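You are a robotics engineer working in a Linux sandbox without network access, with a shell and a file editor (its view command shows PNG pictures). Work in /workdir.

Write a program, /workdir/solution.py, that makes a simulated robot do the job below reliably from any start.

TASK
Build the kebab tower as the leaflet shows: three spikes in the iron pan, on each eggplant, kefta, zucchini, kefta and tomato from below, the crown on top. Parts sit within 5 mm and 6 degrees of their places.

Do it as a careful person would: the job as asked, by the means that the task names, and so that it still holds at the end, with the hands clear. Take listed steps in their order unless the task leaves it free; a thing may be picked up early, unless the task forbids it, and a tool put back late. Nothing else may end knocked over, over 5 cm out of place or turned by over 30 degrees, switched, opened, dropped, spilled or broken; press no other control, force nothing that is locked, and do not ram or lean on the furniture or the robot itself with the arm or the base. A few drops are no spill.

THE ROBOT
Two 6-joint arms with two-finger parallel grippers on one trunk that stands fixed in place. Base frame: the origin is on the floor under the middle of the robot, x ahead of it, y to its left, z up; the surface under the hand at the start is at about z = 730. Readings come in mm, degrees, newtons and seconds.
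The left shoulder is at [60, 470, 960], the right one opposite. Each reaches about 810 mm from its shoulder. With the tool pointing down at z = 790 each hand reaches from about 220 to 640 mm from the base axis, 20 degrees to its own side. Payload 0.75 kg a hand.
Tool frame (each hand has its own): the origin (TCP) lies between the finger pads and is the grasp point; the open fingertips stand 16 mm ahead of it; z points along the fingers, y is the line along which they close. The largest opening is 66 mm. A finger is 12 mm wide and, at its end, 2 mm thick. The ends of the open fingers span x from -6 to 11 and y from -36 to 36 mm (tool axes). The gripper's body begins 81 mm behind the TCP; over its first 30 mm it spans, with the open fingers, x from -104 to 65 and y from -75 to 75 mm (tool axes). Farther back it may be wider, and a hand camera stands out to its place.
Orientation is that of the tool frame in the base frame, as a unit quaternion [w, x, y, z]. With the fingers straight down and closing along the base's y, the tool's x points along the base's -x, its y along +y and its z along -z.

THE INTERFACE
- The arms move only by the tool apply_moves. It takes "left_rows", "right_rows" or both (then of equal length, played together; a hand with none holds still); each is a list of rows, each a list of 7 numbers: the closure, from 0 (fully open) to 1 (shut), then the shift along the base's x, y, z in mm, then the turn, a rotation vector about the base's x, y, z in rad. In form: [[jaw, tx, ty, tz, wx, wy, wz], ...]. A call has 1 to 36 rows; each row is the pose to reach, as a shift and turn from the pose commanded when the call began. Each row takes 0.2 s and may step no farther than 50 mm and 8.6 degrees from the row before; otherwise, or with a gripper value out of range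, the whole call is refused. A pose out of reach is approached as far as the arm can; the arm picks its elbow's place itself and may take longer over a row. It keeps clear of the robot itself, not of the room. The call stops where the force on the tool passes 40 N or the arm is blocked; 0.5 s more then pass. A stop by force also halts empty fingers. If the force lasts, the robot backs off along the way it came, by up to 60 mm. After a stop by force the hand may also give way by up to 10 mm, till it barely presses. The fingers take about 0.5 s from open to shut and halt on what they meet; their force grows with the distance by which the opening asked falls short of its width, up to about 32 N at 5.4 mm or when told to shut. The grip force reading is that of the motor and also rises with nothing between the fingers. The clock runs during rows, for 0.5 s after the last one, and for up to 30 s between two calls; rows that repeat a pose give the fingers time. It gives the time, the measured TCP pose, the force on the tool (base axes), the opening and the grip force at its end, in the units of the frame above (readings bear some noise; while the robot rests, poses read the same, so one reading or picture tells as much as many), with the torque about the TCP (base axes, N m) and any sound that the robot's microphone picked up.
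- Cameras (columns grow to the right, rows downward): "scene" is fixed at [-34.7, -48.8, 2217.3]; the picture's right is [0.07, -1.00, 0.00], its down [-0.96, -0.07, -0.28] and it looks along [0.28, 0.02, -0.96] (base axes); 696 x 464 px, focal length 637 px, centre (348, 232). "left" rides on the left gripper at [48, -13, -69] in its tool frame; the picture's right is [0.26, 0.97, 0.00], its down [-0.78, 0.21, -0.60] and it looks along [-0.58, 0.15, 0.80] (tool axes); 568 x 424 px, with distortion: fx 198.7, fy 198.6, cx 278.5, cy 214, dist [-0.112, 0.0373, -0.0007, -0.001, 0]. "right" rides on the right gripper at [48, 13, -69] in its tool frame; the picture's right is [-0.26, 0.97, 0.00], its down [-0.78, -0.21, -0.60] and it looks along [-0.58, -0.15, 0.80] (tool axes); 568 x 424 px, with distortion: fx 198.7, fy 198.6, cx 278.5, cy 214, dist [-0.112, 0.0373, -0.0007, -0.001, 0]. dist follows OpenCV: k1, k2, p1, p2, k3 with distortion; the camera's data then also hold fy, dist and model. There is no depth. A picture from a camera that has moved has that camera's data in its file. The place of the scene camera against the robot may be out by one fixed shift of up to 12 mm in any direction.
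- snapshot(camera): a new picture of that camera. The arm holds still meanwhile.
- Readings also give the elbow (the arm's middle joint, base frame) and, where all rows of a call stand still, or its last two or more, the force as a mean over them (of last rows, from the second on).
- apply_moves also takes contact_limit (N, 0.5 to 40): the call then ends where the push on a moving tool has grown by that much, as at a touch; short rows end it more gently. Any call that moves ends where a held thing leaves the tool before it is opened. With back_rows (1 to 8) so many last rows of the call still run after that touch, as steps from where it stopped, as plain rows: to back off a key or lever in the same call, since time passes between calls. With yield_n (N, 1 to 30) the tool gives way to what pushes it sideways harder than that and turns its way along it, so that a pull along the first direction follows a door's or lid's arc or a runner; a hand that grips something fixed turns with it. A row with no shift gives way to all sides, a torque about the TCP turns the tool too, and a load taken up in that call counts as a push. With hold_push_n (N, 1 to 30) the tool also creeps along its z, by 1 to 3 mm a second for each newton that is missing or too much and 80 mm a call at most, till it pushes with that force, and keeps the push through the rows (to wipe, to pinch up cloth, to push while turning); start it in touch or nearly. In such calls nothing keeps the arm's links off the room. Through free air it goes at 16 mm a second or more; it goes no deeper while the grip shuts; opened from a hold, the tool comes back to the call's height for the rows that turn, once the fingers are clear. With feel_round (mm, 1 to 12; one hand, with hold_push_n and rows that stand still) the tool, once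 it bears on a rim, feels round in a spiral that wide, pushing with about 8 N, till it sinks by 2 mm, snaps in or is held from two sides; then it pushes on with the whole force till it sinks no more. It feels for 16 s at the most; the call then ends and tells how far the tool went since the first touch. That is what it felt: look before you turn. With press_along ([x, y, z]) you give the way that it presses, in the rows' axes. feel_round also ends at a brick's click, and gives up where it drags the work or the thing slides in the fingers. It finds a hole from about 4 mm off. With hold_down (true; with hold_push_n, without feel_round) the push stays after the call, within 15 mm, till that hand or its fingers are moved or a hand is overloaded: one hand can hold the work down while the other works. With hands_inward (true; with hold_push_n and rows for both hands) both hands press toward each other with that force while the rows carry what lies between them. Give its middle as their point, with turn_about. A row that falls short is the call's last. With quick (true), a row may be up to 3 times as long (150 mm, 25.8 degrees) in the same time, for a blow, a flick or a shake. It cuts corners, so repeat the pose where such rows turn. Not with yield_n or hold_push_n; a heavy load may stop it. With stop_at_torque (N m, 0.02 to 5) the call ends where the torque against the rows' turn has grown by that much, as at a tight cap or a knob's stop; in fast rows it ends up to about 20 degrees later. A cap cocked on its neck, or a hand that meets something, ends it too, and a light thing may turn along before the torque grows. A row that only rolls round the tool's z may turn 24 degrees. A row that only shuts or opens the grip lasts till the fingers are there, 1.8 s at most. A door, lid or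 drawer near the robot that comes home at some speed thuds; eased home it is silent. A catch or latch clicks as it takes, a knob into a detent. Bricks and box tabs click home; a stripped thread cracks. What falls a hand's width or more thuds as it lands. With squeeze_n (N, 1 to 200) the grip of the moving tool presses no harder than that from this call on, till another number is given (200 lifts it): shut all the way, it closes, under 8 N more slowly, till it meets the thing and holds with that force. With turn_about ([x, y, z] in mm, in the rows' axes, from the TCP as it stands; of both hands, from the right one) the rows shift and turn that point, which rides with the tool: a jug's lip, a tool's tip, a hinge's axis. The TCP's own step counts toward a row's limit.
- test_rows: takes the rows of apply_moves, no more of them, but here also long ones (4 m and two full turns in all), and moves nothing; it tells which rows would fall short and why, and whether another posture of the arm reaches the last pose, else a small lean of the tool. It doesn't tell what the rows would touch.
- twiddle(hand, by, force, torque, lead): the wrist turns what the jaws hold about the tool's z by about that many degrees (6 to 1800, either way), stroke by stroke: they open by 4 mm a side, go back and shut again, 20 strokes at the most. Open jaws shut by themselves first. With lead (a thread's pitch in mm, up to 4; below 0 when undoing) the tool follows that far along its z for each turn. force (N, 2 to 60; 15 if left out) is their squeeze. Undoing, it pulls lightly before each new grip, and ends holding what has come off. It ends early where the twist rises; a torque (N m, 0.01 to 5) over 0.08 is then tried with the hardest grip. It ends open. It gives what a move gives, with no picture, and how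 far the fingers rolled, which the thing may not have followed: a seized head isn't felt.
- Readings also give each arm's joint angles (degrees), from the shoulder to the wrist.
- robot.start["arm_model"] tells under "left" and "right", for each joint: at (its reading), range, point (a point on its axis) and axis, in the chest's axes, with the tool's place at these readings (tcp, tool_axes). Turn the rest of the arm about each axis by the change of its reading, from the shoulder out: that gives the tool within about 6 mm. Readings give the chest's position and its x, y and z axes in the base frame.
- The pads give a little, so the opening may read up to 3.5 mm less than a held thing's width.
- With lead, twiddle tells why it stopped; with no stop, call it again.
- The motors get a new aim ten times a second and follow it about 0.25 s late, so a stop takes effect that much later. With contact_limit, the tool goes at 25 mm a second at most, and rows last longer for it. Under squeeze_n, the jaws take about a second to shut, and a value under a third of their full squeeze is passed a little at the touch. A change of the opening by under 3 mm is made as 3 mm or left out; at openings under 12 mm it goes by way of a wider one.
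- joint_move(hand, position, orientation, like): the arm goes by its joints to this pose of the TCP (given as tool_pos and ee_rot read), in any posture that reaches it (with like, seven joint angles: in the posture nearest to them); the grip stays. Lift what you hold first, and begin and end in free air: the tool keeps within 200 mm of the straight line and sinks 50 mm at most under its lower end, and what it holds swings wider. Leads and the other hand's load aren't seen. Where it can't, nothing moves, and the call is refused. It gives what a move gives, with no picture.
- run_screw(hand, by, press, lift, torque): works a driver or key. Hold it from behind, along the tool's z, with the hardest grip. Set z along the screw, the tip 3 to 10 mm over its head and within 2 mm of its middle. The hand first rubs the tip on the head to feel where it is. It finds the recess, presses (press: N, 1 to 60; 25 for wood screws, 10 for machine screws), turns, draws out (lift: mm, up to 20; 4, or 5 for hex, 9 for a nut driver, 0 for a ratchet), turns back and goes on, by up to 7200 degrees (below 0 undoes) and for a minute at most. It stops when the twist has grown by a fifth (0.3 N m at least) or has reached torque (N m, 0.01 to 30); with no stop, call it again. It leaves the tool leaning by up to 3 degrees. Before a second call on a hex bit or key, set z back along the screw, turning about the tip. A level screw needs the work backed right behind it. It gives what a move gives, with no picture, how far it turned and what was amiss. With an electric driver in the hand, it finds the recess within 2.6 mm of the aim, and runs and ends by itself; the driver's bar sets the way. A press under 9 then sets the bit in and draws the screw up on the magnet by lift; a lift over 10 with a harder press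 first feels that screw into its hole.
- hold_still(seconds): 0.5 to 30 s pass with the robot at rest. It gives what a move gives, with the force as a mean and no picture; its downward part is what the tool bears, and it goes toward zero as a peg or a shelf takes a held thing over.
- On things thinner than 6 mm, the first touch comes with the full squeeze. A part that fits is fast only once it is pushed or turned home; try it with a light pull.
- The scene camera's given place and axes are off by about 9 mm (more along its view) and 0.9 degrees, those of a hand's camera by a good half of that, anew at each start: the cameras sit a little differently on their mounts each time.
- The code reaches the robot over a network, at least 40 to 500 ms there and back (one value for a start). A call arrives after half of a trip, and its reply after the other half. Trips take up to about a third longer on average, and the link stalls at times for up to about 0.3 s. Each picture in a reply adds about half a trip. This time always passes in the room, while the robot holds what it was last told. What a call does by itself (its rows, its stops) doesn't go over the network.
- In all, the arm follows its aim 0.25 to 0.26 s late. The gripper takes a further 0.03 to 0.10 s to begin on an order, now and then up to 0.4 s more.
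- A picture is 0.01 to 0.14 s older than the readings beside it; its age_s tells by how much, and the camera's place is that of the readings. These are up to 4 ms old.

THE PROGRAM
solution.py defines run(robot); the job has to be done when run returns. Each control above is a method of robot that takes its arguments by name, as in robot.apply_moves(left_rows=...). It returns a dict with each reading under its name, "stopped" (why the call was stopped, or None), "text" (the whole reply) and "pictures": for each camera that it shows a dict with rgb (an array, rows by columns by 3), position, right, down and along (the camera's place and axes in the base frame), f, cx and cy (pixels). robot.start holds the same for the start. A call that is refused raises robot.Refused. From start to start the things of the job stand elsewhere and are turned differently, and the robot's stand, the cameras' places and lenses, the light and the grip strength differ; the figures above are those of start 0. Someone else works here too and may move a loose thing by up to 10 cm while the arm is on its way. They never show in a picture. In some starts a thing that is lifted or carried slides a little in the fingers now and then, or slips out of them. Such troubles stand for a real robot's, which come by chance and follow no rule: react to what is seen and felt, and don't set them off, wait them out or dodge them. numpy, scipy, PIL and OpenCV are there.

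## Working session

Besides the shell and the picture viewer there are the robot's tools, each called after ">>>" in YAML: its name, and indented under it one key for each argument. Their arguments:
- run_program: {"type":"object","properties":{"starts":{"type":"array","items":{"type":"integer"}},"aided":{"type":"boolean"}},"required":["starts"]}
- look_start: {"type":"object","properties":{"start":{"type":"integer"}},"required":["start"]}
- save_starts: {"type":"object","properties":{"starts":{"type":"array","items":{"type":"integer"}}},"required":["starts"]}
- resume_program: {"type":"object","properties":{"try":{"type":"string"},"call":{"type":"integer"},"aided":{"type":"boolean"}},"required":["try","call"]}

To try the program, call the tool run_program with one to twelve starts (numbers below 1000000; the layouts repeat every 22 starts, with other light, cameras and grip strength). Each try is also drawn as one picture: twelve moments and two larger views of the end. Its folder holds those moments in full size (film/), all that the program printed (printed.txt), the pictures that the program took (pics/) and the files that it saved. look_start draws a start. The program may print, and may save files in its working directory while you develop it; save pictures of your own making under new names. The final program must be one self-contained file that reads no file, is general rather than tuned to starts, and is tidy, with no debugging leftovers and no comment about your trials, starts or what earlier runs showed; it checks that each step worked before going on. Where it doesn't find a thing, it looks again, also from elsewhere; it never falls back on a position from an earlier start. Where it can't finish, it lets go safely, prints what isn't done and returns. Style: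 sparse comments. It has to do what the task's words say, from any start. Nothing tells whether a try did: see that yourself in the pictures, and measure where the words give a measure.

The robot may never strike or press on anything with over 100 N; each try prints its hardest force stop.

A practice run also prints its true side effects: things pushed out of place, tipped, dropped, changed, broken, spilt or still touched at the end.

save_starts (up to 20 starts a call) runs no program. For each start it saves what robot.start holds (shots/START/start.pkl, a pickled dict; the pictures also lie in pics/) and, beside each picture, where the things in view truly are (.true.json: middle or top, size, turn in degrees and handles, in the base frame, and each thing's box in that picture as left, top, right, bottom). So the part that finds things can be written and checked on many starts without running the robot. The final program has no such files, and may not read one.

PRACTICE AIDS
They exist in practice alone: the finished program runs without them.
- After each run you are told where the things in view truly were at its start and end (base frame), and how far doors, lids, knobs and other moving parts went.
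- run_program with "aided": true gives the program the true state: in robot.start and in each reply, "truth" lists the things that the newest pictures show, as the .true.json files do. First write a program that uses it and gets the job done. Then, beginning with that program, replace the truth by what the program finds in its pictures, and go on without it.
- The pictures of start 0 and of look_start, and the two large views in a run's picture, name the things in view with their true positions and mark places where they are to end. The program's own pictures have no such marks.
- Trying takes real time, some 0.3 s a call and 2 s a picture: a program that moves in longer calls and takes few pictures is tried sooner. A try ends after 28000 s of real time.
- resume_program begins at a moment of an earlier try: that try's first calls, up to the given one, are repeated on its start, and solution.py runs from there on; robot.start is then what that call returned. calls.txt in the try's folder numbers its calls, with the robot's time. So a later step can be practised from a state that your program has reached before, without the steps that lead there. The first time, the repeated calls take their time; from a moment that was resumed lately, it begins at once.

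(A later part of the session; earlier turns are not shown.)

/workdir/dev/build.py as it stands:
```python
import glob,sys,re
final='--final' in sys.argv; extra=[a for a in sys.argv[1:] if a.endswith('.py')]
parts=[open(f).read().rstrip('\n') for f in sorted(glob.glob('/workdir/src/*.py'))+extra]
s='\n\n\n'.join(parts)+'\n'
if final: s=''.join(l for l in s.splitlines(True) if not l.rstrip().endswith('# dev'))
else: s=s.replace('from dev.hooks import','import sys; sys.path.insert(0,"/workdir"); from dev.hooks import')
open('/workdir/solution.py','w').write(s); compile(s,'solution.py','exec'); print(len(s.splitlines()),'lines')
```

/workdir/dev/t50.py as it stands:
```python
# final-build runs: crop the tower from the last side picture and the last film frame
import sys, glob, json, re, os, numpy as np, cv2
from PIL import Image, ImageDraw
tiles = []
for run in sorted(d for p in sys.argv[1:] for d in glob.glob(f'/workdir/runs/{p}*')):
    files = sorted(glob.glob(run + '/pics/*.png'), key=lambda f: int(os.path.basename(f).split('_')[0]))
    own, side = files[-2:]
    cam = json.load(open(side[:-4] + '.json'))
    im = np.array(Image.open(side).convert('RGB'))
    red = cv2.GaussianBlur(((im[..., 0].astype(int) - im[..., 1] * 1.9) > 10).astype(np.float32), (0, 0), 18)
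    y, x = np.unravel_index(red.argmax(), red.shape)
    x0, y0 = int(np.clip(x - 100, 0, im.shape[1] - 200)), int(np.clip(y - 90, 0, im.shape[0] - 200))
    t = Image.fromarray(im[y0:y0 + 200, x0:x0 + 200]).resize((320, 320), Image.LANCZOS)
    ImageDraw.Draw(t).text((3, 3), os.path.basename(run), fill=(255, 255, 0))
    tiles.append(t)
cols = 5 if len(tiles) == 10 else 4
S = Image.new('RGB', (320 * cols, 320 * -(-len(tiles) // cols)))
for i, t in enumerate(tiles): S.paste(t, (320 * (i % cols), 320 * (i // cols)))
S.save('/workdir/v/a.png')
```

>>> run_program:
  starts: [0,2,4,6,19,20,9,12]

```text
start 0: the program ran to its end; ended at 559 s after 262 calls; force stops 0; side effects: none; picture: runs/031_start0/film.png
truly, at the start (base frame, mm): iron drip pan middle [496.0, 5.0, 745.0], turned -81.0 degrees; steel spike middle [571.0, -156.0, 820.0], turned -81.0 degrees; steel spike middle [579.0, -211.0, 820.0], turned -81.0 degrees; steel spike middle [588.0, -265.0, 820.0], turned -81.0 degrees; eggplant round middle [303.0, 396.0, 746.0], turned 58.0 degrees; eggplant round middle [320.0, 110.0, 741.0], turned -89.0 degrees; eggplant round middle [365.0, 247.0, 749.0], turned 28.0 degrees; kefta patty middle [293.0, -132.0, 746.0], turned 128.0 degrees; kefta patty middle [352.0, -449.0, 742.0], turned 75.0 degrees; kefta patty middle [333.0, -47.0, 742.0], turned -134.0 degrees; zucchini round middle [479.0, 328.0, 748.0], turned -91.0 degrees; zucchini round middle [635.0, 355.0, 740.0], turned -5.0 degrees; zucchini round middle [278.0, 25.0, 740.0], turned 161.0 degrees; kefta patty middle [269.0, -271.0, 742.0], turned 27.0 degrees; kefta patty middle [473.0, -423.0, 742.0], turned -164.0 degrees; kefta patty middle [342.0, -338.0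, 750.0], turned -169.0 degrees
truly, at the end (base frame, mm): iron drip pan middle [496.0, 5.0, 745.0], turned -81.0 degrees; steel spike middle [546.0, 13.0, 826.0], turned -32.0 degrees; steel spike middle [465.0, 44.0, 826.0], turned -27.0 degrees; steel spike middle [478.0, -41.0, 826.0], turned -58.0 degrees; eggplant round middle [303.0, 396.0, 746.0], turned 58.0 degrees; eggplant round middle [320.0, 110.0, 741.0], turned -89.0 degrees; eggplant round middle [365.0, 247.0, 749.0], turned 28.0 degrees; kefta patty middle [293.0, -132.0, 746.0], turned 128.0 degrees; kefta patty middle [352.0, -449.0, 742.0], turned 75.0 degrees; kefta patty middle [333.0, -47.0, 742.0], turned -134.0 degrees; zucchini round middle [479.0, 328.0, 748.0], turned -91.0 degrees; zucchini round middle [635.0, 355.0, 740.0], turned -5.0 degrees; zucchini round middle [278.0, 25.0, 740.0], turned 161.0 degrees; kefta patty middle [269.0, -271.0, 742.0], turned 27.0 degrees; kefta patty middle [473.0, -423.0, 742.0], turned -164.0 degrees; kefta patty middle [342.0, -338.0, 750.0], turned -169.0 degrees
Trying again, since the right arm stopped short (the held thing left the tool).
Trying again, since the right arm stopped short (the held thing left the tool).
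Trying again, since the right arm stopped short (the held thing left the tool).
The tower is built.

start 2: the program ran to its end; ended at 585 s after 262 calls; force stops 0; side effects: none; picture: runs/031_start2/film.png
truly, at the start (base frame, mm): iron drip pan middle [480.0, 10.0, 745.0], turned -90.0 degrees; steel spike middle [567.0, -148.0, 820.0], turned -98.0 degrees; steel spike middle [560.0, -202.0, 820.0], turned -98.0 degrees; eggplant round middle [420.0, 223.0, 749.0], turned -175.0 degrees; eggplant round middle [326.0, 174.0, 741.0], turned 4.0 degrees; eggplant round middle [330.0, -21.0, 741.0], turned 43.0 degrees; kefta patty middle [327.0, 71.0, 742.0], turned 97.0 degrees; kefta patty middle [297.0, -273.0, 748.0], turned 151.0 degrees; kefta patty middle [396.0, -384.0, 746.0], turned -4.0 degrees; zucchini round middle [635.0, 98.0, 740.0], turned -109.0 degrees; zucchini round middle [497.0, 269.0, 748.0], turned 28.0 degrees; zucchini round middle [473.0, 440.0, 740.0], turned 77.0 degrees; kefta patty middle [267.0, -184.0, 742.0], turned 81.0 degrees; kefta patty middle [481.0, -370.0, 747.0], turned -95.0 degrees; kefta patty middle [484.0, -271.0, 747.0], turned 155.0 degrees; small tomato middle [287.0, 429.0, 745.0], turned 158.0 degrees
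truly, at the end (base frame, mm): iron drip pan middle [480.0, 10.0, 745.0], turned -90.0 degrees; steel spike middle [530.0, 10.0, 826.0], turned -44.0 degrees; steel spike middle [455.0, 53.0, 826.0], turned -30.0 degrees; steel spike middle [455.0, -33.0, 826.0], turned -74.0 degrees; eggplant round middle [420.0, 223.0, 749.0], turned -175.0 degrees; eggplant round middle [326.0, 174.0, 741.0], turned 4.0 degrees; eggplant round middle [330.0, -21.0, 741.0], turned 43.0 degrees; kefta patty middle [327.0, 71.0, 742.0], turned 97.0 degrees; kefta patty middle [297.0, -273.0, 748.0], turned 151.0 degrees; kefta patty middle [396.0, -384.0, 746.0], turned -4.0 degrees; zucchini round middle [635.0, 98.0, 740.0], turned -109.0 degrees; zucchini round middle [497.0, 269.0, 748.0], turned 28.0 degrees; zucchini round middle [473.0, 440.0, 740.0], turned 77.0 degrees; kefta patty middle [267.0, -184.0, 742.0], turned 81.0 degrees; kefta patty middle [481.0, -370.0, 747.0], turned -95.0 degrees; kefta patty middle [484.0, -271.0, 747.0], turned 155.0 degrees
Trying again, since the right arm stopped short (the held thing left the tool).
Trying again, since the right arm stopped short (the held thing left the tool).
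Trying again, since the right arm stopped short (the held thing left the tool).
The tower is built.

start 4: the program ran to its end; ended at 646 s after 265 calls; force stops 0; side effects: none; picture: runs/031_start4/film.png
truly, at the start (base frame, mm): iron drip pan middle [505.0, 15.0, 745.0], turned -98.0 degrees; steel spike middle [548.0, -148.0, 820.0], turned -90.0 degrees; steel spike middle [548.0, -203.0, 820.0], turned -90.0 degrees; steel spike middle [549.0, -258.0, 820.0], turned -90.0 degrees; eggplant round middle [397.0, 289.0, 749.0], turned 2.0 degrees; eggplant round middle [438.0, 190.0, 749.0], turned 33.0 degrees; eggplant round middle [292.0, 129.0, 744.0], turned 121.0 degrees; kefta patty middle [276.0, -300.0, 742.0], turned 61.0 degrees; kefta patty middle [664.0, -299.0, 742.0], turned 104.0 degrees; kefta patty middle [531.0, -358.0, 742.0], turned 84.0 degrees; zucchini round middle [443.0, 397.0, 745.0], turned 173.0 degrees; zucchini round middle [338.0, 431.0, 740.0], turned -56.0 degrees; zucchini round middle [276.0, 250.0, 740.0], turned 84.0 degrees; kefta patty middle [342.0, 44.0, 742.0], turned 130.0 degrees; kefta patty middle [326.0, -50.0, 742.0], turned -94.0 degrees; kefta patty middle [637.0, -186.0, 742.0], turned -11.0 degrees
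truly, at the end (base frame, mm): iron drip pan middle [505.0, 15.0, 745.0], turned -98.0 degrees; steel spike middle [486.0, 61.0, 826.0], turned -49.0 degrees; steel spike middle [555.0, 8.0, 826.0], turned -48.0 degrees; steel spike middle [475.0, -25.0, 826.0], turned -66.0 degrees; eggplant round middle [397.0, 289.0, 749.0], turned 2.0 degrees; eggplant round middle [292.0, 129.0, 744.0], turned 121.0 degrees; kefta patty middle [276.0, -300.0, 742.0], turned 61.0 degrees; kefta patty middle [664.0, -299.0, 742.0], turned 104.0 degrees; kefta patty middle [553.0, -367.0, 742.0], turned 90.0 degrees; zucchini round middle [443.0, 397.0, 745.0], turned 173.0 degrees; zucchini round middle [338.0, 431.0, 740.0], turned -56.0 degrees; zucchini round middle [276.0, 250.0, 740.0], turned 84.0 degrees; kefta patty middle [342.0, 44.0, 742.0], turned 130.0 degrees; kefta patty middle [326.0, -50.0, 742.0], turned -94.0 degrees; kefta patty middle [637.0, -186.0, 742.0], turned -11.0 degrees; small tomato middle [617.0, 360.0, 745.0], turned -28.0 degrees
Trying again, since the right arm stopped short (the held thing left the tool).
Trying again, since the right arm stopped short (the held thing left the tool).
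Trying again, since the right arm stopped short (the held thing left the tool).
The tower is built.

start 6: the program ran to its end; ended at 643 s after 261 calls; force stops 0; side effects: none; picture: runs/031_start6/film.png
truly, at the start (base frame, mm): iron drip pan middle [480.0, -90.0, 745.0], turned -90.0 degrees; steel spike middle [538.0, -266.0, 820.0], turned -89.0 degrees; steel spike middle [539.0, -321.0, 820.0], turned -89.0 degrees; steel spike middle [540.0, -376.0, 820.0], turned -89.0 degrees; eggplant round middle [308.0, 292.0, 746.0], turned 147.0 degrees; eggplant round middle [484.0, 81.0, 749.0], turned -72.0 degrees; eggplant round middle [304.0, 56.0, 749.0], turned -1.0 degrees; kefta patty middle [369.0, -419.0, 750.0], turned 71.0 degrees; kefta patty middle [542.0, -560.0, 742.0], turned -70.0 degrees; kefta patty middle [287.0, -465.0, 745.0], turned -169.0 degrees; zucchini round middle [416.0, 226.0, 748.0], turned -178.0 degrees; zucchini round middle [643.0, 328.0, 740.0], turned -38.0 degrees; zucchini round middle [628.0, -84.0, 740.0], turned 23.0 degrees; kefta patty middle [612.0, -267.0, 742.0], turned 0.0 degrees; kefta patty middle [305.0, -183.0, 742.0], turned -40.0 degrees; kefta patty middle [530.0, -469.0, 742.0], turned 156.0 degrees
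truly, at the end (base frame, mm): iron drip pan middle [480.0, -90.0, 745.0], turned -90.0 degrees; steel spike middle [455.0, -133.0, 826.0], turned -72.0 degrees; steel spike middle [530.0, -90.0, 826.0], turned -47.0 degrees; steel spike middle [455.0, -47.0, 826.0], turned -61.0 degrees; eggplant round middle [308.0, 292.0, 746.0], turned 147.0 degrees; eggplant round middle [484.0, 81.0, 749.0], turned -72.0 degrees; eggplant round middle [304.0, 56.0, 749.0], turned -1.0 degrees; kefta patty middle [369.0, -419.0, 750.0], turned 71.0 degrees; kefta patty middle [542.0, -560.0, 742.0], turned -70.0 degrees; kefta patty middle [287.0, -465.0, 745.0], turned -169.0 degrees; zucchini round middle [416.0, 226.0, 748.0], turned -178.0 degrees; zucchini round middle [643.0, 328.0, 740.0], turned -38.0 degrees; zucchini round middle [628.0, -84.0, 740.0], turned 23.0 degrees; kefta patty middle [611.0, -268.0, 742.0], turned 1.0 degrees; kefta patty middle [305.0, -183.0, 742.0], turned -40.0 degrees; kefta patty middle [530.0, -469.0, 742.0], turned 156.0 degrees
Trying again, since the right arm stopped short (the held thing left the tool).
Trying again, since the right arm stopped short (the held thing left the tool).
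Trying again, since the right arm stopped short (the held thing left the tool).
The tower is built.

start 19: the program ran to its end; ended at 550 s after 265 calls; force stops 0; side effects: none; picture: runs/031_start19/film.png
truly, at the start (base frame, mm): iron drip pan middle [480.0, -90.0, 745.0], turned -90.0 degrees; steel spike middle [605.0, -279.0, 820.0], turned -99.0 degrees; steel spike middle [596.0, -333.0, 820.0], turned -99.0 degrees; steel spike middle [588.0, -388.0, 820.0], turned -99.0 degrees; eggplant round middle [290.0, 151.0, 745.0], turned -142.0 degrees; eggplant round middle [624.0, 239.0, 741.0], turned 160.0 degrees; eggplant round middle [323.0, 75.0, 749.0], turned -8.0 degrees; kefta patty middle [449.0, -226.0, 750.0], turned -2.0 degrees; kefta patty middle [623.0, -118.0, 742.0], turned -100.0 degrees; kefta patty middle [451.0, -295.0, 750.0], turned -156.0 degrees; zucchini round middle [320.0, -47.0, 740.0], turned 24.0 degrees; zucchini round middle [497.0, 55.0, 748.0], turned -156.0 degrees; zucchini round middle [604.0, 104.0, 740.0], turned 90.0 degrees; kefta patty middle [340.0, -547.0, 742.0], turned -100.0 degrees; kefta patty middle [276.0, -346.0, 742.0], turned -33.0 degrees; kefta patty middle [443.0, -543.0, 742.0], turned -16.0 degrees
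truly, at the end (base frame, mm): iron drip pan middle [480.0, -90.0, 745.0], turned -90.0 degrees; steel spike middle [455.0, -47.0, 826.0], turned -54.0 degrees; steel spike middle [530.0, -90.0, 826.0], turned -63.0 degrees; steel spike middle [455.0, -133.0, 826.0], turned -68.0 degrees; eggplant round middle [290.0, 151.0, 745.0], turned -142.0 degrees; eggplant round middle [624.0, 239.0, 741.0], turned 160.0 degrees; eggplant round middle [323.0, 75.0, 749.0], turned -8.0 degrees; kefta patty middle [449.0, -226.0, 750.0], turned -2.0 degrees; kefta patty middle [623.0, -118.0, 742.0], turned -100.0 degrees; kefta patty middle [451.0, -295.0, 750.0], turned -156.0 degrees; zucchini round middle [320.0, -47.0, 740.0], turned 24.0 degrees; zucchini round middle [497.0, 55.0, 748.0], turned -156.0 degrees; zucchini round middle [604.0, 104.0, 740.0], turned 90.0 degrees; kefta patty middle [340.0, -547.0, 742.0], turned -100.0 degrees; kefta patty middle [276.0, -346.0, 742.0], turned -33.0 degrees; kefta patty middle [443.0, -543.0, 742.0], turned -16.0 degrees
Trying again, since the right arm stopped short (the held thing left the tool).
Trying again, since the right arm stopped short (the held thing left the tool).
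Trying again, since the right arm stopped short (the held thing left the tool).
The tower is built.

start 20: the program ran to its end; ended at 601 s after 265 calls; force stops 0; side effects: none; picture: runs/031_start20/film.png
truly, at the start (base frame, mm): iron drip pan middle [449.0, -103.0, 745.0], turned -91.0 degrees; steel spike middle [544.0, -257.0, 820.0], turned -96.0 degrees; steel spike middle [539.0, -312.0, 820.0], turned -96.0 degrees; steel spike middle [533.0, -367.0, 820.0], turned -96.0 degrees; eggplant round middle [427.0, 293.0, 748.0], turned 2.0 degrees; eggplant round middle [279.0, 202.0, 741.0], turned 144.0 degrees; eggplant round middle [644.0, 247.0, 741.0], turned 142.0 degrees; kefta patty middle [372.0, -562.0, 742.0], turned -86.0 degrees; kefta patty middle [648.0, -337.0, 742.0], turned 49.0 degrees; kefta patty middle [370.0, -487.0, 747.0], turned 79.0 degrees; zucchini round middle [591.0, 336.0, 740.0], turned -43.0 degrees; zucchini round middle [489.0, 155.0, 748.0], turned -91.0 degrees; zucchini round middle [293.0, -8.0, 740.0], turned 131.0 degrees; kefta patty middle [446.0, -309.0, 750.0], turned 173.0 degrees; kefta patty middle [297.0, -169.0, 742.0], turned 91.0 degrees; kefta patty middle [474.0, -452.0, 750.0], turned -63.0 degrees
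truly, at the end (base frame, mm): iron drip pan middle [449.0, -103.0, 745.0], turned -91.0 degrees; steel spike middle [425.0, -59.0, 826.0], turned -64.0 degrees; steel spike middle [499.0, -104.0, 826.0], turned -48.0 degrees; steel spike middle [423.0, -146.0, 826.0], turned -65.0 degrees; eggplant round middle [427.0, 293.0, 748.0], turned 2.0 degrees; eggplant round middle [279.0, 202.0, 741.0], turned 144.0 degrees; eggplant round middle [644.0, 247.0, 741.0], turned 142.0 degrees; kefta patty middle [372.0, -562.0, 742.0], turned -86.0 degrees; kefta patty middle [648.0, -337.0, 742.0], turned 49.0 degrees; kefta patty middle [370.0, -487.0, 747.0], turned 79.0 degrees; zucchini round middle [591.0, 336.0, 740.0], turned -43.0 degrees; zucchini round middle [489.0, 155.0, 748.0], turned -91.0 degrees; zucchini round middle [293.0, -8.0, 740.0], turned 131.0 degrees; kefta patty middle [446.0, -309.0, 750.0], turned 173.0 degrees; kefta patty middle [297.0, -169.0, 742.0], turned 91.0 degrees; kefta patty middle [474.0, -452.0, 750.0], turned -63.0 degrees
Trying again, since the right arm stopped short (the held thing left the tool).
Trying again, since the right arm stopped short (the held thing left the tool).
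Trying again, since the right arm stopped short (the held thing left the tool).
The tower is built.

start 9: the program ran to its end; ended at 653 s after 264 calls; force stops 0; side effects: none; picture: runs/031_start9/film.png
truly, at the start (base frame, mm): iron drip pan middle [492.0, -95.0, 745.0], turned -95.0 degrees; steel spike middle [568.0, -272.0, 820.0], turned -85.0 degrees; steel spike middle [573.0, -327.0, 820.0], turned -85.0 degrees; steel spike middle [578.0, -382.0, 820.0], turned -85.0 degrees; eggplant round middle [432.0, 61.0, 749.0], turned 177.0 degrees; eggplant round middle [510.0, 221.0, 749.0], turned 81.0 degrees; eggplant round middle [272.0, 37.0, 741.0], turned 56.0 degrees; kefta patty middle [383.0, -294.0, 750.0], turned 145.0 degrees; kefta patty middle [667.0, -262.0, 742.0], turned -166.0 degrees; kefta patty middle [291.0, -390.0, 746.0], turned -53.0 degrees; zucchini round middle [265.0, 154.0, 740.0], turned 80.0 degrees; zucchini round middle [270.0, 230.0, 740.0], turned 88.0 degrees; zucchini round middle [305.0, -49.0, 740.0], turned 23.0 degrees; kefta patty middle [421.0, -438.0, 750.0], turned -126.0 degrees; kefta patty middle [308.0, -160.0, 742.0], turned -104.0 degrees; kefta patty middle [448.0, -566.0, 742.0], turned 50.0 degrees
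truly, at the end (base frame, mm): iron drip pan middle [492.0, -95.0, 745.0], turned -95.0 degrees; steel spike middle [542.0, -99.0, 826.0], turned -43.0 degrees; steel spike middle [471.0, -49.0, 826.0], turned -36.0 degrees; steel spike middle [463.0, -136.0, 826.0], turned -55.0 degrees; eggplant round middle [432.0, 61.0, 749.0], turned 177.0 degrees; eggplant round middle [510.0, 221.0, 749.0], turned 81.0 degrees; eggplant round middle [272.0, 37.0, 741.0], turned 56.0 degrees; kefta patty middle [383.0, -294.0, 750.0], turned 145.0 degrees; kefta patty middle [667.0, -262.0, 742.0], turned -166.0 degrees; kefta patty middle [291.0, -390.0, 746.0], turned -53.0 degrees; zucchini round middle [265.0, 154.0, 740.0], turned 80.0 degrees; zucchini round middle [270.0, 230.0, 740.0], turned 88.0 degrees; zucchini round middle [305.0, -49.0, 740.0], turned 23.0 degrees; kefta patty middle [421.0, -438.0, 750.0], turned -126.0 degrees; kefta patty middle [308.0, -160.0, 742.0], turned -104.0 degrees; kefta patty middle [448.0, -566.0, 742.0], turned 50.0 degrees
Trying again, since the right arm stopped short (the held thing left the tool).
Trying again, since the right arm stopped short (the held thing left the tool).
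Trying again, since the right arm stopped short (the held thing left the tool).
The tower is built.

start 12: the program ran to its end; ended at 638 s after 262 calls; force stops 0; side effects: none; picture: runs/031_start12/film.png
truly, at the start (base frame, mm): iron drip pan middle [499.0, 19.0, 745.0], turned -91.0 degrees; steel spike middle [543.0, -137.0, 820.0], turned -82.0 degrees; steel spike middle [551.0, -192.0, 820.0], turned -82.0 degrees; steel spike middle [558.0, -246.0, 820.0], turned -82.0 degrees; eggplant round middle [510.0, 219.0, 749.0], turned 111.0 degrees; eggplant round middle [353.0, 217.0, 749.0], turned -112.0 degrees; eggplant round middle [365.0, 439.0, 741.0], turned -162.0 degrees; kefta patty middle [290.0, -409.0, 742.0], turned -77.0 degrees; kefta patty middle [405.0, -401.0, 742.0], turned -50.0 degrees; kefta patty middle [649.0, -219.0, 742.0], turned 148.0 degrees; zucchini round middle [358.0, 308.0, 748.0], turned -85.0 degrees; zucchini round middle [485.0, 399.0, 745.0], turned -156.0 degrees; zucchini round middle [318.0, 65.0, 740.0], turned -64.0 degrees; kefta patty middle [506.0, -430.0, 742.0], turned 173.0 degrees; kefta patty middle [354.0, -274.0, 750.0], turned 134.0 degrees; kefta patty middle [281.0, -145.0, 747.0], turned -161.0 degrees
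truly, at the end (base frame, mm): iron drip pan middle [499.0, 19.0, 745.0], turned -91.0 degrees; steel spike middle [549.0, 18.0, 826.0], turned -41.0 degrees; steel spike middle [475.0, 63.0, 826.0], turned -29.0 degrees; steel spike middle [473.0, -24.0, 826.0], turned -58.0 degrees; eggplant round middle [510.0, 219.0, 749.0], turned 111.0 degrees; eggplant round middle [353.0, 217.0, 749.0], turned -112.0 degrees; eggplant round middle [365.0, 439.0, 741.0], turned -162.0 degrees; kefta patty middle [290.0, -409.0, 742.0], turned -77.0 degrees; kefta patty middle [405.0, -401.0, 742.0], turned -50.0 degrees; kefta patty middle [650.0, -214.0, 742.0], turned 148.0 degrees; zucchini round middle [358.0, 308.0, 748.0], turned -85.0 degrees; zucchini round middle [485.0, 399.0, 745.0], turned -156.0 degrees; zucchini round middle [318.0, 65.0, 740.0], turned -64.0 degrees; kefta patty middle [506.0, -430.0, 742.0], turned 173.0 degrees; kefta patty middle [354.0, -274.0, 750.0], turned 134.0 degrees; kefta patty middle [281.0, -145.0, 747.0], turned -161.0 degrees
Trying again, since the right arm stopped short (the held thing left the tool).
Trying again, since the right arm stopped short (the held thing left the tool).
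Trying again, since the right arm stopped short (the held thing left the tool).
The tower is built.
```

```bash
cd /workdir; python3 dev/t50.py 031 2>&1 | tail -12; python3 dev/build.py --final; python3 dev/lint.py; cp solution.py /tmp/solution_032.py
```

```text
1674 lines
unused top: ['run']
Solid unused methods: []
Body unused methods: []
View unused methods: []
Plan unused methods: []
Trouble unused methods: []
Stuck unused methods: []
Arm unused methods: []
Scene unused methods: []
Seat unused methods: []
Cook unused methods: []
attrs never read: set()
long lines: [(106, 141), (704, 145), (813, 147), (1102, 144), (1104, 143)]
comments: ['# ---------------------------------------------------------------- shapes', '# Outer radius, bottom, top and bore of the cylinders that a hand has to keep clear of.', '# ---------------------------------------------------------------- pictures and model fitting', '# ---------------------------------------------------------------- finding things on the table', '# ---------------------------------------------------------------- arms', '# ---------------------------------------------------------------- calibration', '# ---------------------------------------------------------------- planning', 'STAND = (186.0, 833.0)  # front and top of the space that the robot keeps free round its own stand', '# ---------------------------------------------------------------- the job', '# ---- moving', '# ---- knowing what lies where', '# ---- taking and laying down', '# ---- fitting a part to the tower', '# ---- the whole']
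```

View /workdir/v/a.png

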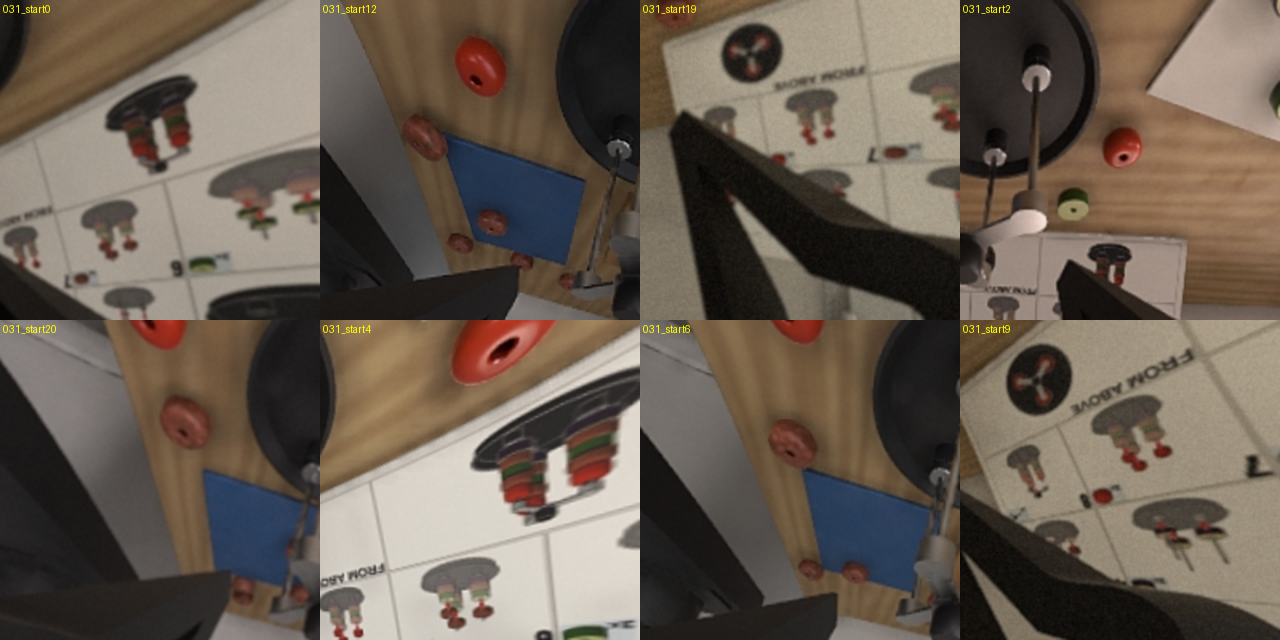

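```bash
cd /workdir; cat dev/t50.py; python3 - <<'E'
import glob,cv2,numpy as np
T=[]
for r in sorted(glob.glob('runs/031_*')):
    f=sorted(glob.glob(r+'/pics/*.png'))[-1]
    im=cv2.imread(f); h,w=im.shape[:2]
    c=cv2.resize(im[h//2-150:h//2+90,w//2-120:w//2+120],(400,400),interpolation=cv2.INTER_CUBIC)
    cv2.putText(c,r[9:],(4,14),0,0.5,(0,255,255),1); T.append(c)
cv2.imwrite('v/a.png',np.vstack([np.hstack(T[:4]),np.hstack(T[4:8])]))
E
```

```text
# final-build runs: crop the tower from the last side picture and the last film frame
import sys, glob, json, re, os, numpy as np, cv2
from PIL import Image, ImageDraw
tiles = []
for run in sorted(d for p in sys.argv[1:] for d in glob.glob(f'/workdir/runs/{p}*')):
    files = sorted(glob.glob(run + '/pics/*.png'), key=lambda f: int(os.path.basename(f).split('_')[0]))
    own, side = files[-2:]
    cam = json.load(open(side[:-4] + '.json'))
    im = np.array(Image.open(side).convert('RGB'))
    red = cv2.GaussianBlur(((im[..., 0].astype(int) - im[..., 1] * 1.9) > 10).astype(np.float32), (0, 0), 18)
    y, x = np.unravel_index(red.argmax(), red.shape)
    x0, y0 = int(np.clip(x - 100, 0, im.shape[1] - 200)), int(np.clip(y - 90, 0, im.shape[0] - 200))
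    t = Image.fromarray(im[y0:y0 + 200, x0:x0 + 200]).resize((320, 320), Image.LANCZOS)
    ImageDraw.Draw(t).text((3, 3), os.path.basename(run), fill=(255, 255, 0))
    tiles.append(t)
cols = 5 if len(tiles) == 10 else 4
S = Image.new('RGB', (320 * cols, 320 * -(-len(tiles) // cols)))
for i, t in enumerate(tiles): S.paste(t, (320 * (i % cols), 320 * (i // cols)))
S.save('/workdir/v/a.png')
```

View /workdir/v/a.png

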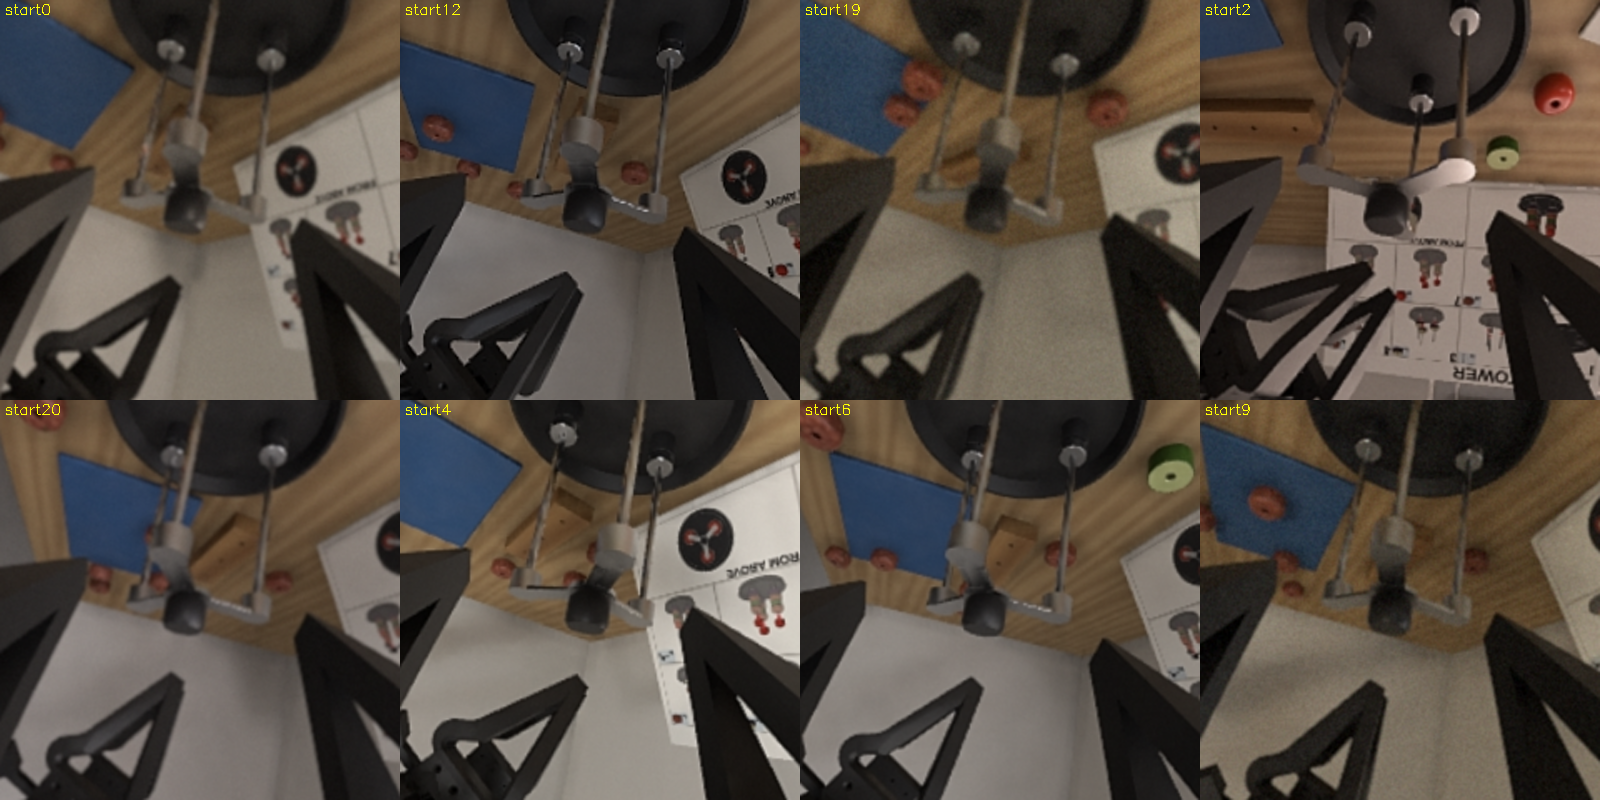

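```bash
cd /workdir; awk 'length>140{print NR": "$0}' solution.py; sed -n 60,400p solution.py
```

```text
106:         solids += [Solid(np.outer([16, 42], along) + side * np.cross(UP, along) + CUP * UP, hides=False, weight=0.5) for side in (8.4, -8.4)]
704:     for mark in (lambda p: (p.red < -0.08) & (np.abs(p.yellow + 0.35) < 0.15) & (p.light > -0.1), lambda p: (p.red < -0.3) & (p.yellow < -0.52)):
813:         a, b, c = (((far - near) * outward).sum(-1) / 300 for near, far in ((SHOULDERS[self.side], elbow), (elbow, wrist), (wrist, T[..., :3, 3])))
1102:             rooms = [body.distance(covered) for body in self.obstacles] + [on_map(self.wall, covered), norm(covered - self.pan.p, axis=-1) - 96]
1104:             merit = np.where((np.ptp(levels, axis=1) == 0) & (room > 14), np.minimum(room, 45) - norm((X - centre)[:, :2], axis=1) / 8, -NEVER)

def span(half, step):
    return np.arange(-int(half / step), int(half / step) + 1) * step


# ---------------------------------------------------------------- shapes

class Solid:
    """A convex piece. A flat one (facing given) shows from that side only and hides nothing."""

    def __init__(self, points, facing=None, hides=True, weight=1.0):
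        self.points, self.facing, self.weight = np.asarray(points, float), facing, weight
        self.middle, self.planes = self.points.mean(0), None
        self.reach = norm(self.points - self.middle, axis=1).max()
        if hides and facing is None:
            self.planes = np.unique(ConvexHull(self.points).equations.round(4), axis=0)


def turned(profile, at=(0, 0), **options):
    sides = 6 * int(2 + np.sqrt(max(r for r, _ in profile)))
    a = np.linspace(0, 2 * np.pi, sides, endpoint=False)
    rings = [np.c_[at[0] + r * np.cos(a), at[1] + r * np.sin(a), np.full(sides, z)] for r, z in profile]
    return Solid(np.vstack(rings), **options)


def disc(r, z, at=(0, 0), side=1, weight=1.0):
    return turned([(r, z)], at, facing=UP * side, weight=weight)


def rounded(radius, half, across, down):
    a = np.radians(np.linspace(0, 90, 6))
    upper = list(zip(radius - across + across * np.cos(a), half - down + down * np.sin(a)))
    return upper + [(r, -z) for r, z in upper]


def food_shape(profile, cut=0.0, dimple=0.0):
    half = max(z for _, z in profile)
    holes = [disc(4.05, side * (half - dimple), side=side, weight=2) for side in (1, -1)]
    return [turned(profile), *holes, *(disc(cut, side * half, side=side) for side in (1, -1) if cut)]


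def crown_shape():
    solids = [turned([(12, 16), (13.7, 32), (11.5, 37)])]
    for corner in CORNERS:
        along = unit(corner)
        solids += [turned([(10.3, 0), (10.3, CUP)], corner, weight=0.3), disc(10.3, CUP, corner)]
        solids += [Solid(np.outer([16, 42], along) + side * np.cross(UP, along) + CUP * UP, hides=False, weight=0.5) for side in (8.4, -8.4)]
        solids.append(Solid(grid([10, 47], [-8.4, 8.4], [CUP - 4, CUP + 1]) @ spin(bearing(corner)).T, weight=0))
    return solids


FOOD = {"eggplant": (23, 11), "zucchini": (19.7, 10), "kefta": (21.8, 12), "tomato": (18.7, 15)}
LAYERS = ["eggplant", "kefta", "zucchini", "kefta", "tomato"]
NEEDED = {"spike": 3, "crown": 1, **{kind: 3 * LAYERS.count(kind) for kind in FOOD}}
GRIP_WIDTH = {"spike": 5.3, "crown": 27.0, **{kind: 2 * radius for kind, (radius, _) in FOOD.items()}}
GRIP_HEIGHT, SLIDE, PAD = {"spike": 85.0, "crown": 28.0}, {"spike": 50}, np.array([3.0, 0, 8])
SOCKET, SOCKET_FLOOR, SPIKE, STUB, COLLAR, CUP, KNOB = 30.0, 10.0, 172.0, 22.0, 29.5, 15.0, 28.0
CORNERS = np.array([spin(a) @ [50, 0, 0] for a in (0, 120, 240)])

SHAPES = {
    "eggplant": food_shape([(22.5, -11), (22.5, 11)], cut=22.4),
    "zucchini": food_shape([(19.45, -9.9), (19.45, 9.9)], cut=19.3),
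    "kefta": food_shape(rounded(21.7, 12, 7.9, 7.1), dimple=0.7),
    "tomato": food_shape(rounded(18.5, 15, 11.8, 9.4), dimple=1.3),
    "spike": [turned([(2.65, COLLAR), (2.65, 158), (1.1, SPIKE)]), turned([(11, STUB), (11, COLLAR)], weight=0.3),
              disc(11, COLLAR), turned([(2.65, 0), (2.65, STUB)])],
    "pan": [turned([(88.6, 0), (95.4, 21.3)], hides=False), disc(91.5, 21.3, weight=0.5), *(disc(11.6, SOCKET, c) for c in CORNERS),
            *(disc(3.05, SOCKET - 1.3, c, weight=3) for c in CORNERS)],
    "crown": crown_shape(),
    "rack": [turned([(28, 0), (28, 25)], weight=0)],
}
# Outer radius, bottom, top and bore of the cylinders that a hand has to keep clear of.
BULK = {kind: [(radius, -half, half, 0)] for kind, (radius, half) in FOOD.items()}
BULK.update(spike=[(3, 0, SPIKE, 0), (11, STUB, COLLAR, 0)], pan=[(96, 0, 22, 86)], socket=[(12, 0, SOCKET, 0)],
            crown=[(61, 0, CUP, 0), (14, 0, 37, 0)], skewer=[(23, 0, 130, 0), (3, 0, SOCKET_FLOOR + SPIKE, 0)],
            rack=[(32, 0, 26, 0)], column=[(100, -400, 40, 0)])


def mirrored(opening, *pieces, **options):
    return [Solid((np.array(piece, float) + [0, opening / 2, 0]) * [1, side, 1], **options) for piece in pieces for side in (1, -1)]


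def finger_edges(opening):
    heel, toe, notch = (10, -0.3, 16), (0.7, -0.4, 16), (3.35, 1.8, -1.05)
    return mirrored(opening, (heel, toe), (heel, toe), (toe, (-16.6, 4.3, -30.3)), ((10, 1.5, 16), (16.85, 17.75, -19.9)),
                    (notch, (-9.55, 5.4, -35.2)), (notch, (9.6, 4.1, -30)), hides=False)


def finger_bulk(opening):
    blade = [(x, y, z) for z, xs, ys in ((16, (0.7, 10), (-0.3, 1.5)), (-40, (-20.5, 20.5), (5.5, 27))) for x in xs for y in ys]
    return mirrored(opening, blade, grid([-26, 24], [6, 27], [-40, -56]), grid([-21, 20], [7, 27], [-56, -78]), weight=0)


class Body:
    def __init__(self, kind, p, R=None, solids=None, margin=0.0):
        self.kind, self.margin, self.hemmed = kind, margin, False
        self.p, self.R = np.array(p, float), np.eye(3) if R is None else R
        self.solids = SHAPES.get(kind, []) if solids is None else solids

    def copy(self, move=np.eye(4)):
        return Body(self.kind, move[:3] @ [*self.p, 1], move[:3, :3] @ self.R, self.solids, self.margin)

    def at(self, local):
        return np.asarray(local, float) @ self.R.T + self.p

    def nudge(self, step):
        self.p, self.R = self.p + step[:3], rot(step[3:]) @ self.R

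    @property
    def pose(self):
        return pose(self.p, self.R)

    @pose.setter
    def pose(self, T):
        self.p, self.R = T[:3, 3].copy(), T[:3, :3].copy()

    @property
    def axis(self):
        return self.R[:, 2]

    @property
    def lean(self):
        return np.degrees(np.arccos(min(1.0, abs(self.R[2, 2]))))

    def distance(self, X):
        Y = (X - self.p) @ self.R
        r, least = np.hypot(Y[..., 0], Y[..., 1]), np.inf
        for radius, bottom, top, bore in BULK[self.kind]:
            out, over = np.maximum(r - radius, bore - r if bore else -radius), np.maximum(bottom - Y[..., 2], Y[..., 2] - top)
            least = np.minimum(least, np.where((out > 0) & (over > 0), np.hypot(out, over), np.maximum(out, over)))
        return least

    def hides(self, eye, points, margin):
        start, rays = (eye - self.p) @ self.R, (points - eye) @ self.R
        hidden = np.zeros(len(points), bool)
        for solid in self.solids:
            if solid.planes is not None:
                near = norm(np.cross(unit(rays), solid.middle - start), axis=1) < solid.reach + margin
                slope = rays[near] @ solid.planes[:, :3].T
                room = margin - solid.planes[:, 3] - solid.planes[:, :3] @ start
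                t = room / np.where(np.abs(slope) < 1e-9, 1e-9, slope)
                enter = np.where(slope < 0, t, 0).max(1)
                hidden[near] |= (enter < np.where(slope >= 0, t, 1).min(1)) & (enter < 1)
        return hidden


# ---------------------------------------------------------------- pictures and model fitting

FINE = np.float32(4096)


def packed(image):
    return np.clip(np.rint(image * FINE), -32767, 32767).astype(np.int16)


def sample(image, uv):
    """The values of a packed image at these pixels."""
    flat = uv.reshape(-1, 2).astype(np.float32)
    padded = np.zeros((-(-len(flat) // 1024) * 1024, 2), np.float32)
    padded[:len(flat)] = flat
    values = cv2.remap(image, padded.reshape(-1, 1024, 2), None, cv2.INTER_LINEAR, borderMode=cv2.BORDER_REPLICATE)
    return values.reshape(len(padded), -1)[:len(flat)].reshape(uv.shape[:-1] + image.shape[2:]) / FINE


def colour_cast(picture):
    """A camera's gains for red, green and blue, from a picture of the whole table."""
    mean = np.mean(picture["rgb"], (0, 1))
    return (mean / mean[1] / [1.12, 1, 0.86]).astype(np.float32)


def tints(rgb, cast):
    """Redness, yellowness and lightness in log units, and where something pale is too bright to show its hue."""
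    smooth = cv2.GaussianBlur(rgb.astype(np.float32), (0, 0), 0.7)
    level, clipped = np.log(smooth / cast + 6), smooth > 249
    r, g, b = cv2.split(np.where(clipped, level.max(-1, keepdims=True), level))
    return cv2.merge([r - g, g - b, (r + g + b) / 3, (clipped.any(-1) & (r - g < 0.1)).astype(np.float32)])


class View:
    """A picture with its camera's pose and the things known to stand in the way."""

    def __init__(self, picture, cast=1):
        self.C = np.array(picture["position"], float)
        self.R = Rotation.from_matrix(np.c_[picture["right"], picture["down"], picture["along"]]).as_matrix()
        self.f = np.array([picture["f"], picture.get("fy", picture["f"])])
        self.c = np.array([picture["cx"], picture["cy"]]) - 0.5
        self.dist = np.array(picture.get("dist", np.zeros(5)), float)
        self.rgb = np.asarray(picture["rgb"])
        self.size = np.array(self.rgb.shape[1::-1])
        self.screens, self.tint = [], packed(tints(self.rgb, cast))
        tone = cv2.GaussianBlur((self.rgb.astype(np.float32) + 30) ** 2, (0, 0), 0.8)
        around = cv2.GaussianBlur(tone, (0, 0), 5) * 2
        mix = np.array([[1 / 3, 1 / 3, 1 / 3], [2, -2, 0], [0, 1.5, -1.5]], np.float32)
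        self.slopes = [packed(cv2.transform(cv2.Sobel(tone, -1, *d, scale=1 / 8) / around, mix)) for d in ((1, 0), (0, 1))]

    @property
    def pose(self):
        return pose(self.C, self.R)

    @pose.setter
    def pose(self, T):
        self.C, self.R = T[:3, 3].copy(), T[:3, :3].copy()

    def nudge(self, step, pivot):
        turn = rot(step[3:])
        self.C, self.R = pivot + turn @ (self.C - pivot) + step[:3], turn @ self.R

    def lens(self, Y):
        z = np.maximum(Y[..., 2], 1e-3)
        x, y = Y[..., 0] / z, Y[..., 1] / z
        k1, k2, p1, p2, k3 = self.dist
        r = np.minimum(x * x + y * y, 25)
        g = 1 + r * (k1 + r * (k2 + r * k3))
        uv = [x * g + 2 * p1 * x * y + p2 * (r + 2 * x * x), y * g + p1 * (r + 2 * y * y) + 2 * p2 * x * y]
        return np.stack(uv, -1) * self.f + self.c

    def project(self, X):
        return self.lens((X - self.C) @ self.R)

    def sees(self, X, border=4):
        uv = self.project(X)
        return ((X - self.C) @ self.R[:, 2] > 5) & (uv > border).all(-1) & (uv < self.size - 1 - border).all(-1)

    def clear(self, X, others=()):
        free = self.sees(X)
        for body in [*self.screens, *others]:
            free[free] = ~body.hides(self.C, X[free], body.margin)
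        return free

    def slope(self, uv, normals):
        return sample(self.slopes[0], uv) * normals[..., :1] + sample(self.slopes[1], uv) * normals[..., 1:]

    def edginess(self, uv, normals):
        """0..1: how surely an edge with this normal runs through these pixels."""
        gx, gy = sample(self.slopes[0], uv), sample(self.slopes[1], uv)
        across = ((gx * normals[..., :1] + gy * normals[..., 1:]) ** 2).sum(-1)
        along = ((gx * normals[..., 1:] - gy * normals[..., :1]) ** 2).sum(-1)
        strength = np.sqrt(np.maximum(across - 2 * along, 0))
        return strength / (strength + 0.04)


def outline(view, body, others=(), step=2.5):
    """Visible contour points of a body, their outward normals in the picture and their weights."""
    parts = [np.zeros((0, 7))]
    for solid in body.solids:
        X = body.at(solid.points)
        if solid.weight == 0 or solid.facing is not None and (body.R @ solid.facing) @ unit(view.C - X[0]) < 0.12:
            continue
        Y = (X - view.C) @ view.R
        X, Y = X[Y[:, 2] > 5], Y[Y[:, 2] > 5]
        if len(X) < 2:
            continue
        hull = cv2.convexHull((Y[:, :2] / Y[:, 2:]).astype(np.float32), returnPoints=False)[:, 0]
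        loop = X[np.r_[hull, hull[0]]]
        arc = np.r_[0, np.cumsum(norm(np.diff(unit(loop - view.C), axis=0), axis=1))] * view.f[0]
        marks = np.linspace(0, arc[-1], max(8, int(arc[-1] / step)), endpoint=False)
        here, ahead, behind = (np.stack([np.interp((marks + d) % arc[-1], arc, c) for c in loop.T], 1) for d in (0, 1, -1))
        tangent = unit(view.project(ahead) - view.project(behind))
        parts.append(np.c_[here, tangent[:, 1], -tangent[:, 0], np.full(len(here), solid.weight), np.zeros(len(here))])
    table = np.vstack(parts)
    table = table[view.clear(table[:, :3], [o for o in others if o is not body])]
    table = table[~body.hides(view.C, table[:, :3], -0.7)]
    return table[:, :3], table[:, 3:5], table[:, 5]


def seek(views, body, steps, others=(), penalty=0.0):
    """Moves the body by that one of the steps (shift and turn) which puts its contour best on edges."""
    score, total = np.zeros(len(steps)), 1e-6
    turns = rot(steps[:, 3:])
    for view in views:
        X, normals, weights = outline(view, body, others, step=4)
        keep = slice(None, None, 1 + len(X) // 250)
        X, normals, weights = X[keep], normals[keep], weights[keep]
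        total += weights.sum()
        for part in np.array_split(np.arange(len(steps)), 1 + len(steps) // 400) if len(X) else []:
            moved = (X - body.p) @ turns[part].transpose(0, 2, 1) + body.p + steps[part, None, :3]
            score[part] += view.edginess(view.project(moved), normals) @ weights
    best = np.argmax(score / total - (penalty + 1e-6) * norm(steps * [1, 1, 1, 30, 30, 30], axis=1))
    body.nudge(steps[best])
    return score[best] / total


def edge_offsets(view, X, normals, reach):
    """For each contour point: how far along its normal the nearest good edge lies, and how good it is."""
    offsets = span(reach + 0.5, 0.5)
    line = view.project(X)[:, None] + normals[:, None] * offsets[:, None]
    strength = norm(view.slope(line, normals[:, None]), axis=-1)
    left, middle, right = strength[:, :-2], strength[:, 1:-1], strength[:, 2:]
    merit = np.where((middle >= left) & (middle > right), np.sqrt(middle), 0) * np.exp(-0.7 * (offsets[1:-1] / reach) ** 2)
    best, rows = merit.argmax(1), np.arange(len(X))
    a, b, c = left[rows, best], middle[rows, best], right[rows, best]
    fine = np.clip(0.5 * (a - c) / np.minimum(a - 2 * b + c, -1e-9), -0.5, 0.5)
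    quality = view.edginess(line[rows, best + 1], normals) * (merit[rows, best] > 0)
    return offsets[best + 1] + 0.5 * fine, quality


def doubt(shift, rise, lean, yaw):
    return np.array([shift, shift, rise, *np.radians([lean, lean, yaw])]) + 1e-6


def refine(views, free, others=(), loose=(), reaches=(5, 4, 3, 2, 2)):
    """Fits bodies to the edges in the views. free and loose pair bodies and views with the doubt in their poses."""
    movers = [m for m, _ in (*free, *loose)]
    bodies = [b for b, _ in free]
    others = bodies + [other for other in others if other not in bodies]
    stiffness = np.concatenate([d for _, d in (*free, *loose)]) ** -2.0
    moved = np.zeros(len(stiffness))
    pivot = bodies[0].p.copy()
    for reach in reaches:
        rows, misses, trust = [np.zeros((0, len(moved)))], [np.zeros(0)], [np.zeros(0)]
        for view in views:
            for body in bodies:
                X, normals, weights = outline(view, body, others)
                if len(X) < 5:
                    continue
                uv = view.project(X)
                g = np.stack([((view.project(X + 0.1 * e) - uv) * normals).sum(1) * 10 for e in np.eye(3)], 1)
                J = np.zeros((len(X), len(moved)))
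                for mover, about, sign in ((body, body.p, 1), (view, pivot, -1)):
                    if mover in movers:
                        k = 6 * movers.index(mover)
                        J[:, k:k + 6] = sign * np.c_[g, np.cross(X - about, g)]
                miss, quality = edge_offsets(view, X, normals, reach)
                rows.append(J), misses.append(miss), trust.append(weights * quality)
        J, miss, trust = np.vstack(rows), np.concatenate(misses), np.concatenate(trust)
        step = np.zeros(len(moved))
        for width in (reach, reach / 2, reach / 3, reach / 3):
            w = trust / (1 + ((miss - J @ step) / width) ** 2) ** 2
            step = np.linalg.solve(J.T @ (J * w[:, None]) + np.diag(stiffness), J.T @ (w * miss) - stiffness * moved)
        moved += step
        for mover, part in zip(movers, step.reshape(-1, 6)):
            mover.nudge(part) if isinstance(mover, Body) else mover.nudge(part, pivot)


def support(view, body, others=(), least=12):
    """The share of a body's visible contour that lies on edges."""
    X, normals, weights = outline(view, body, others)
    if len(X) < least:
        return 0.0
    miss, quality = edge_offsets(view, X, normals, 2)
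    return np.average(np.minimum(quality / 0.35, 1) * (np.abs(miss) < 1.3), weights=weights)
```

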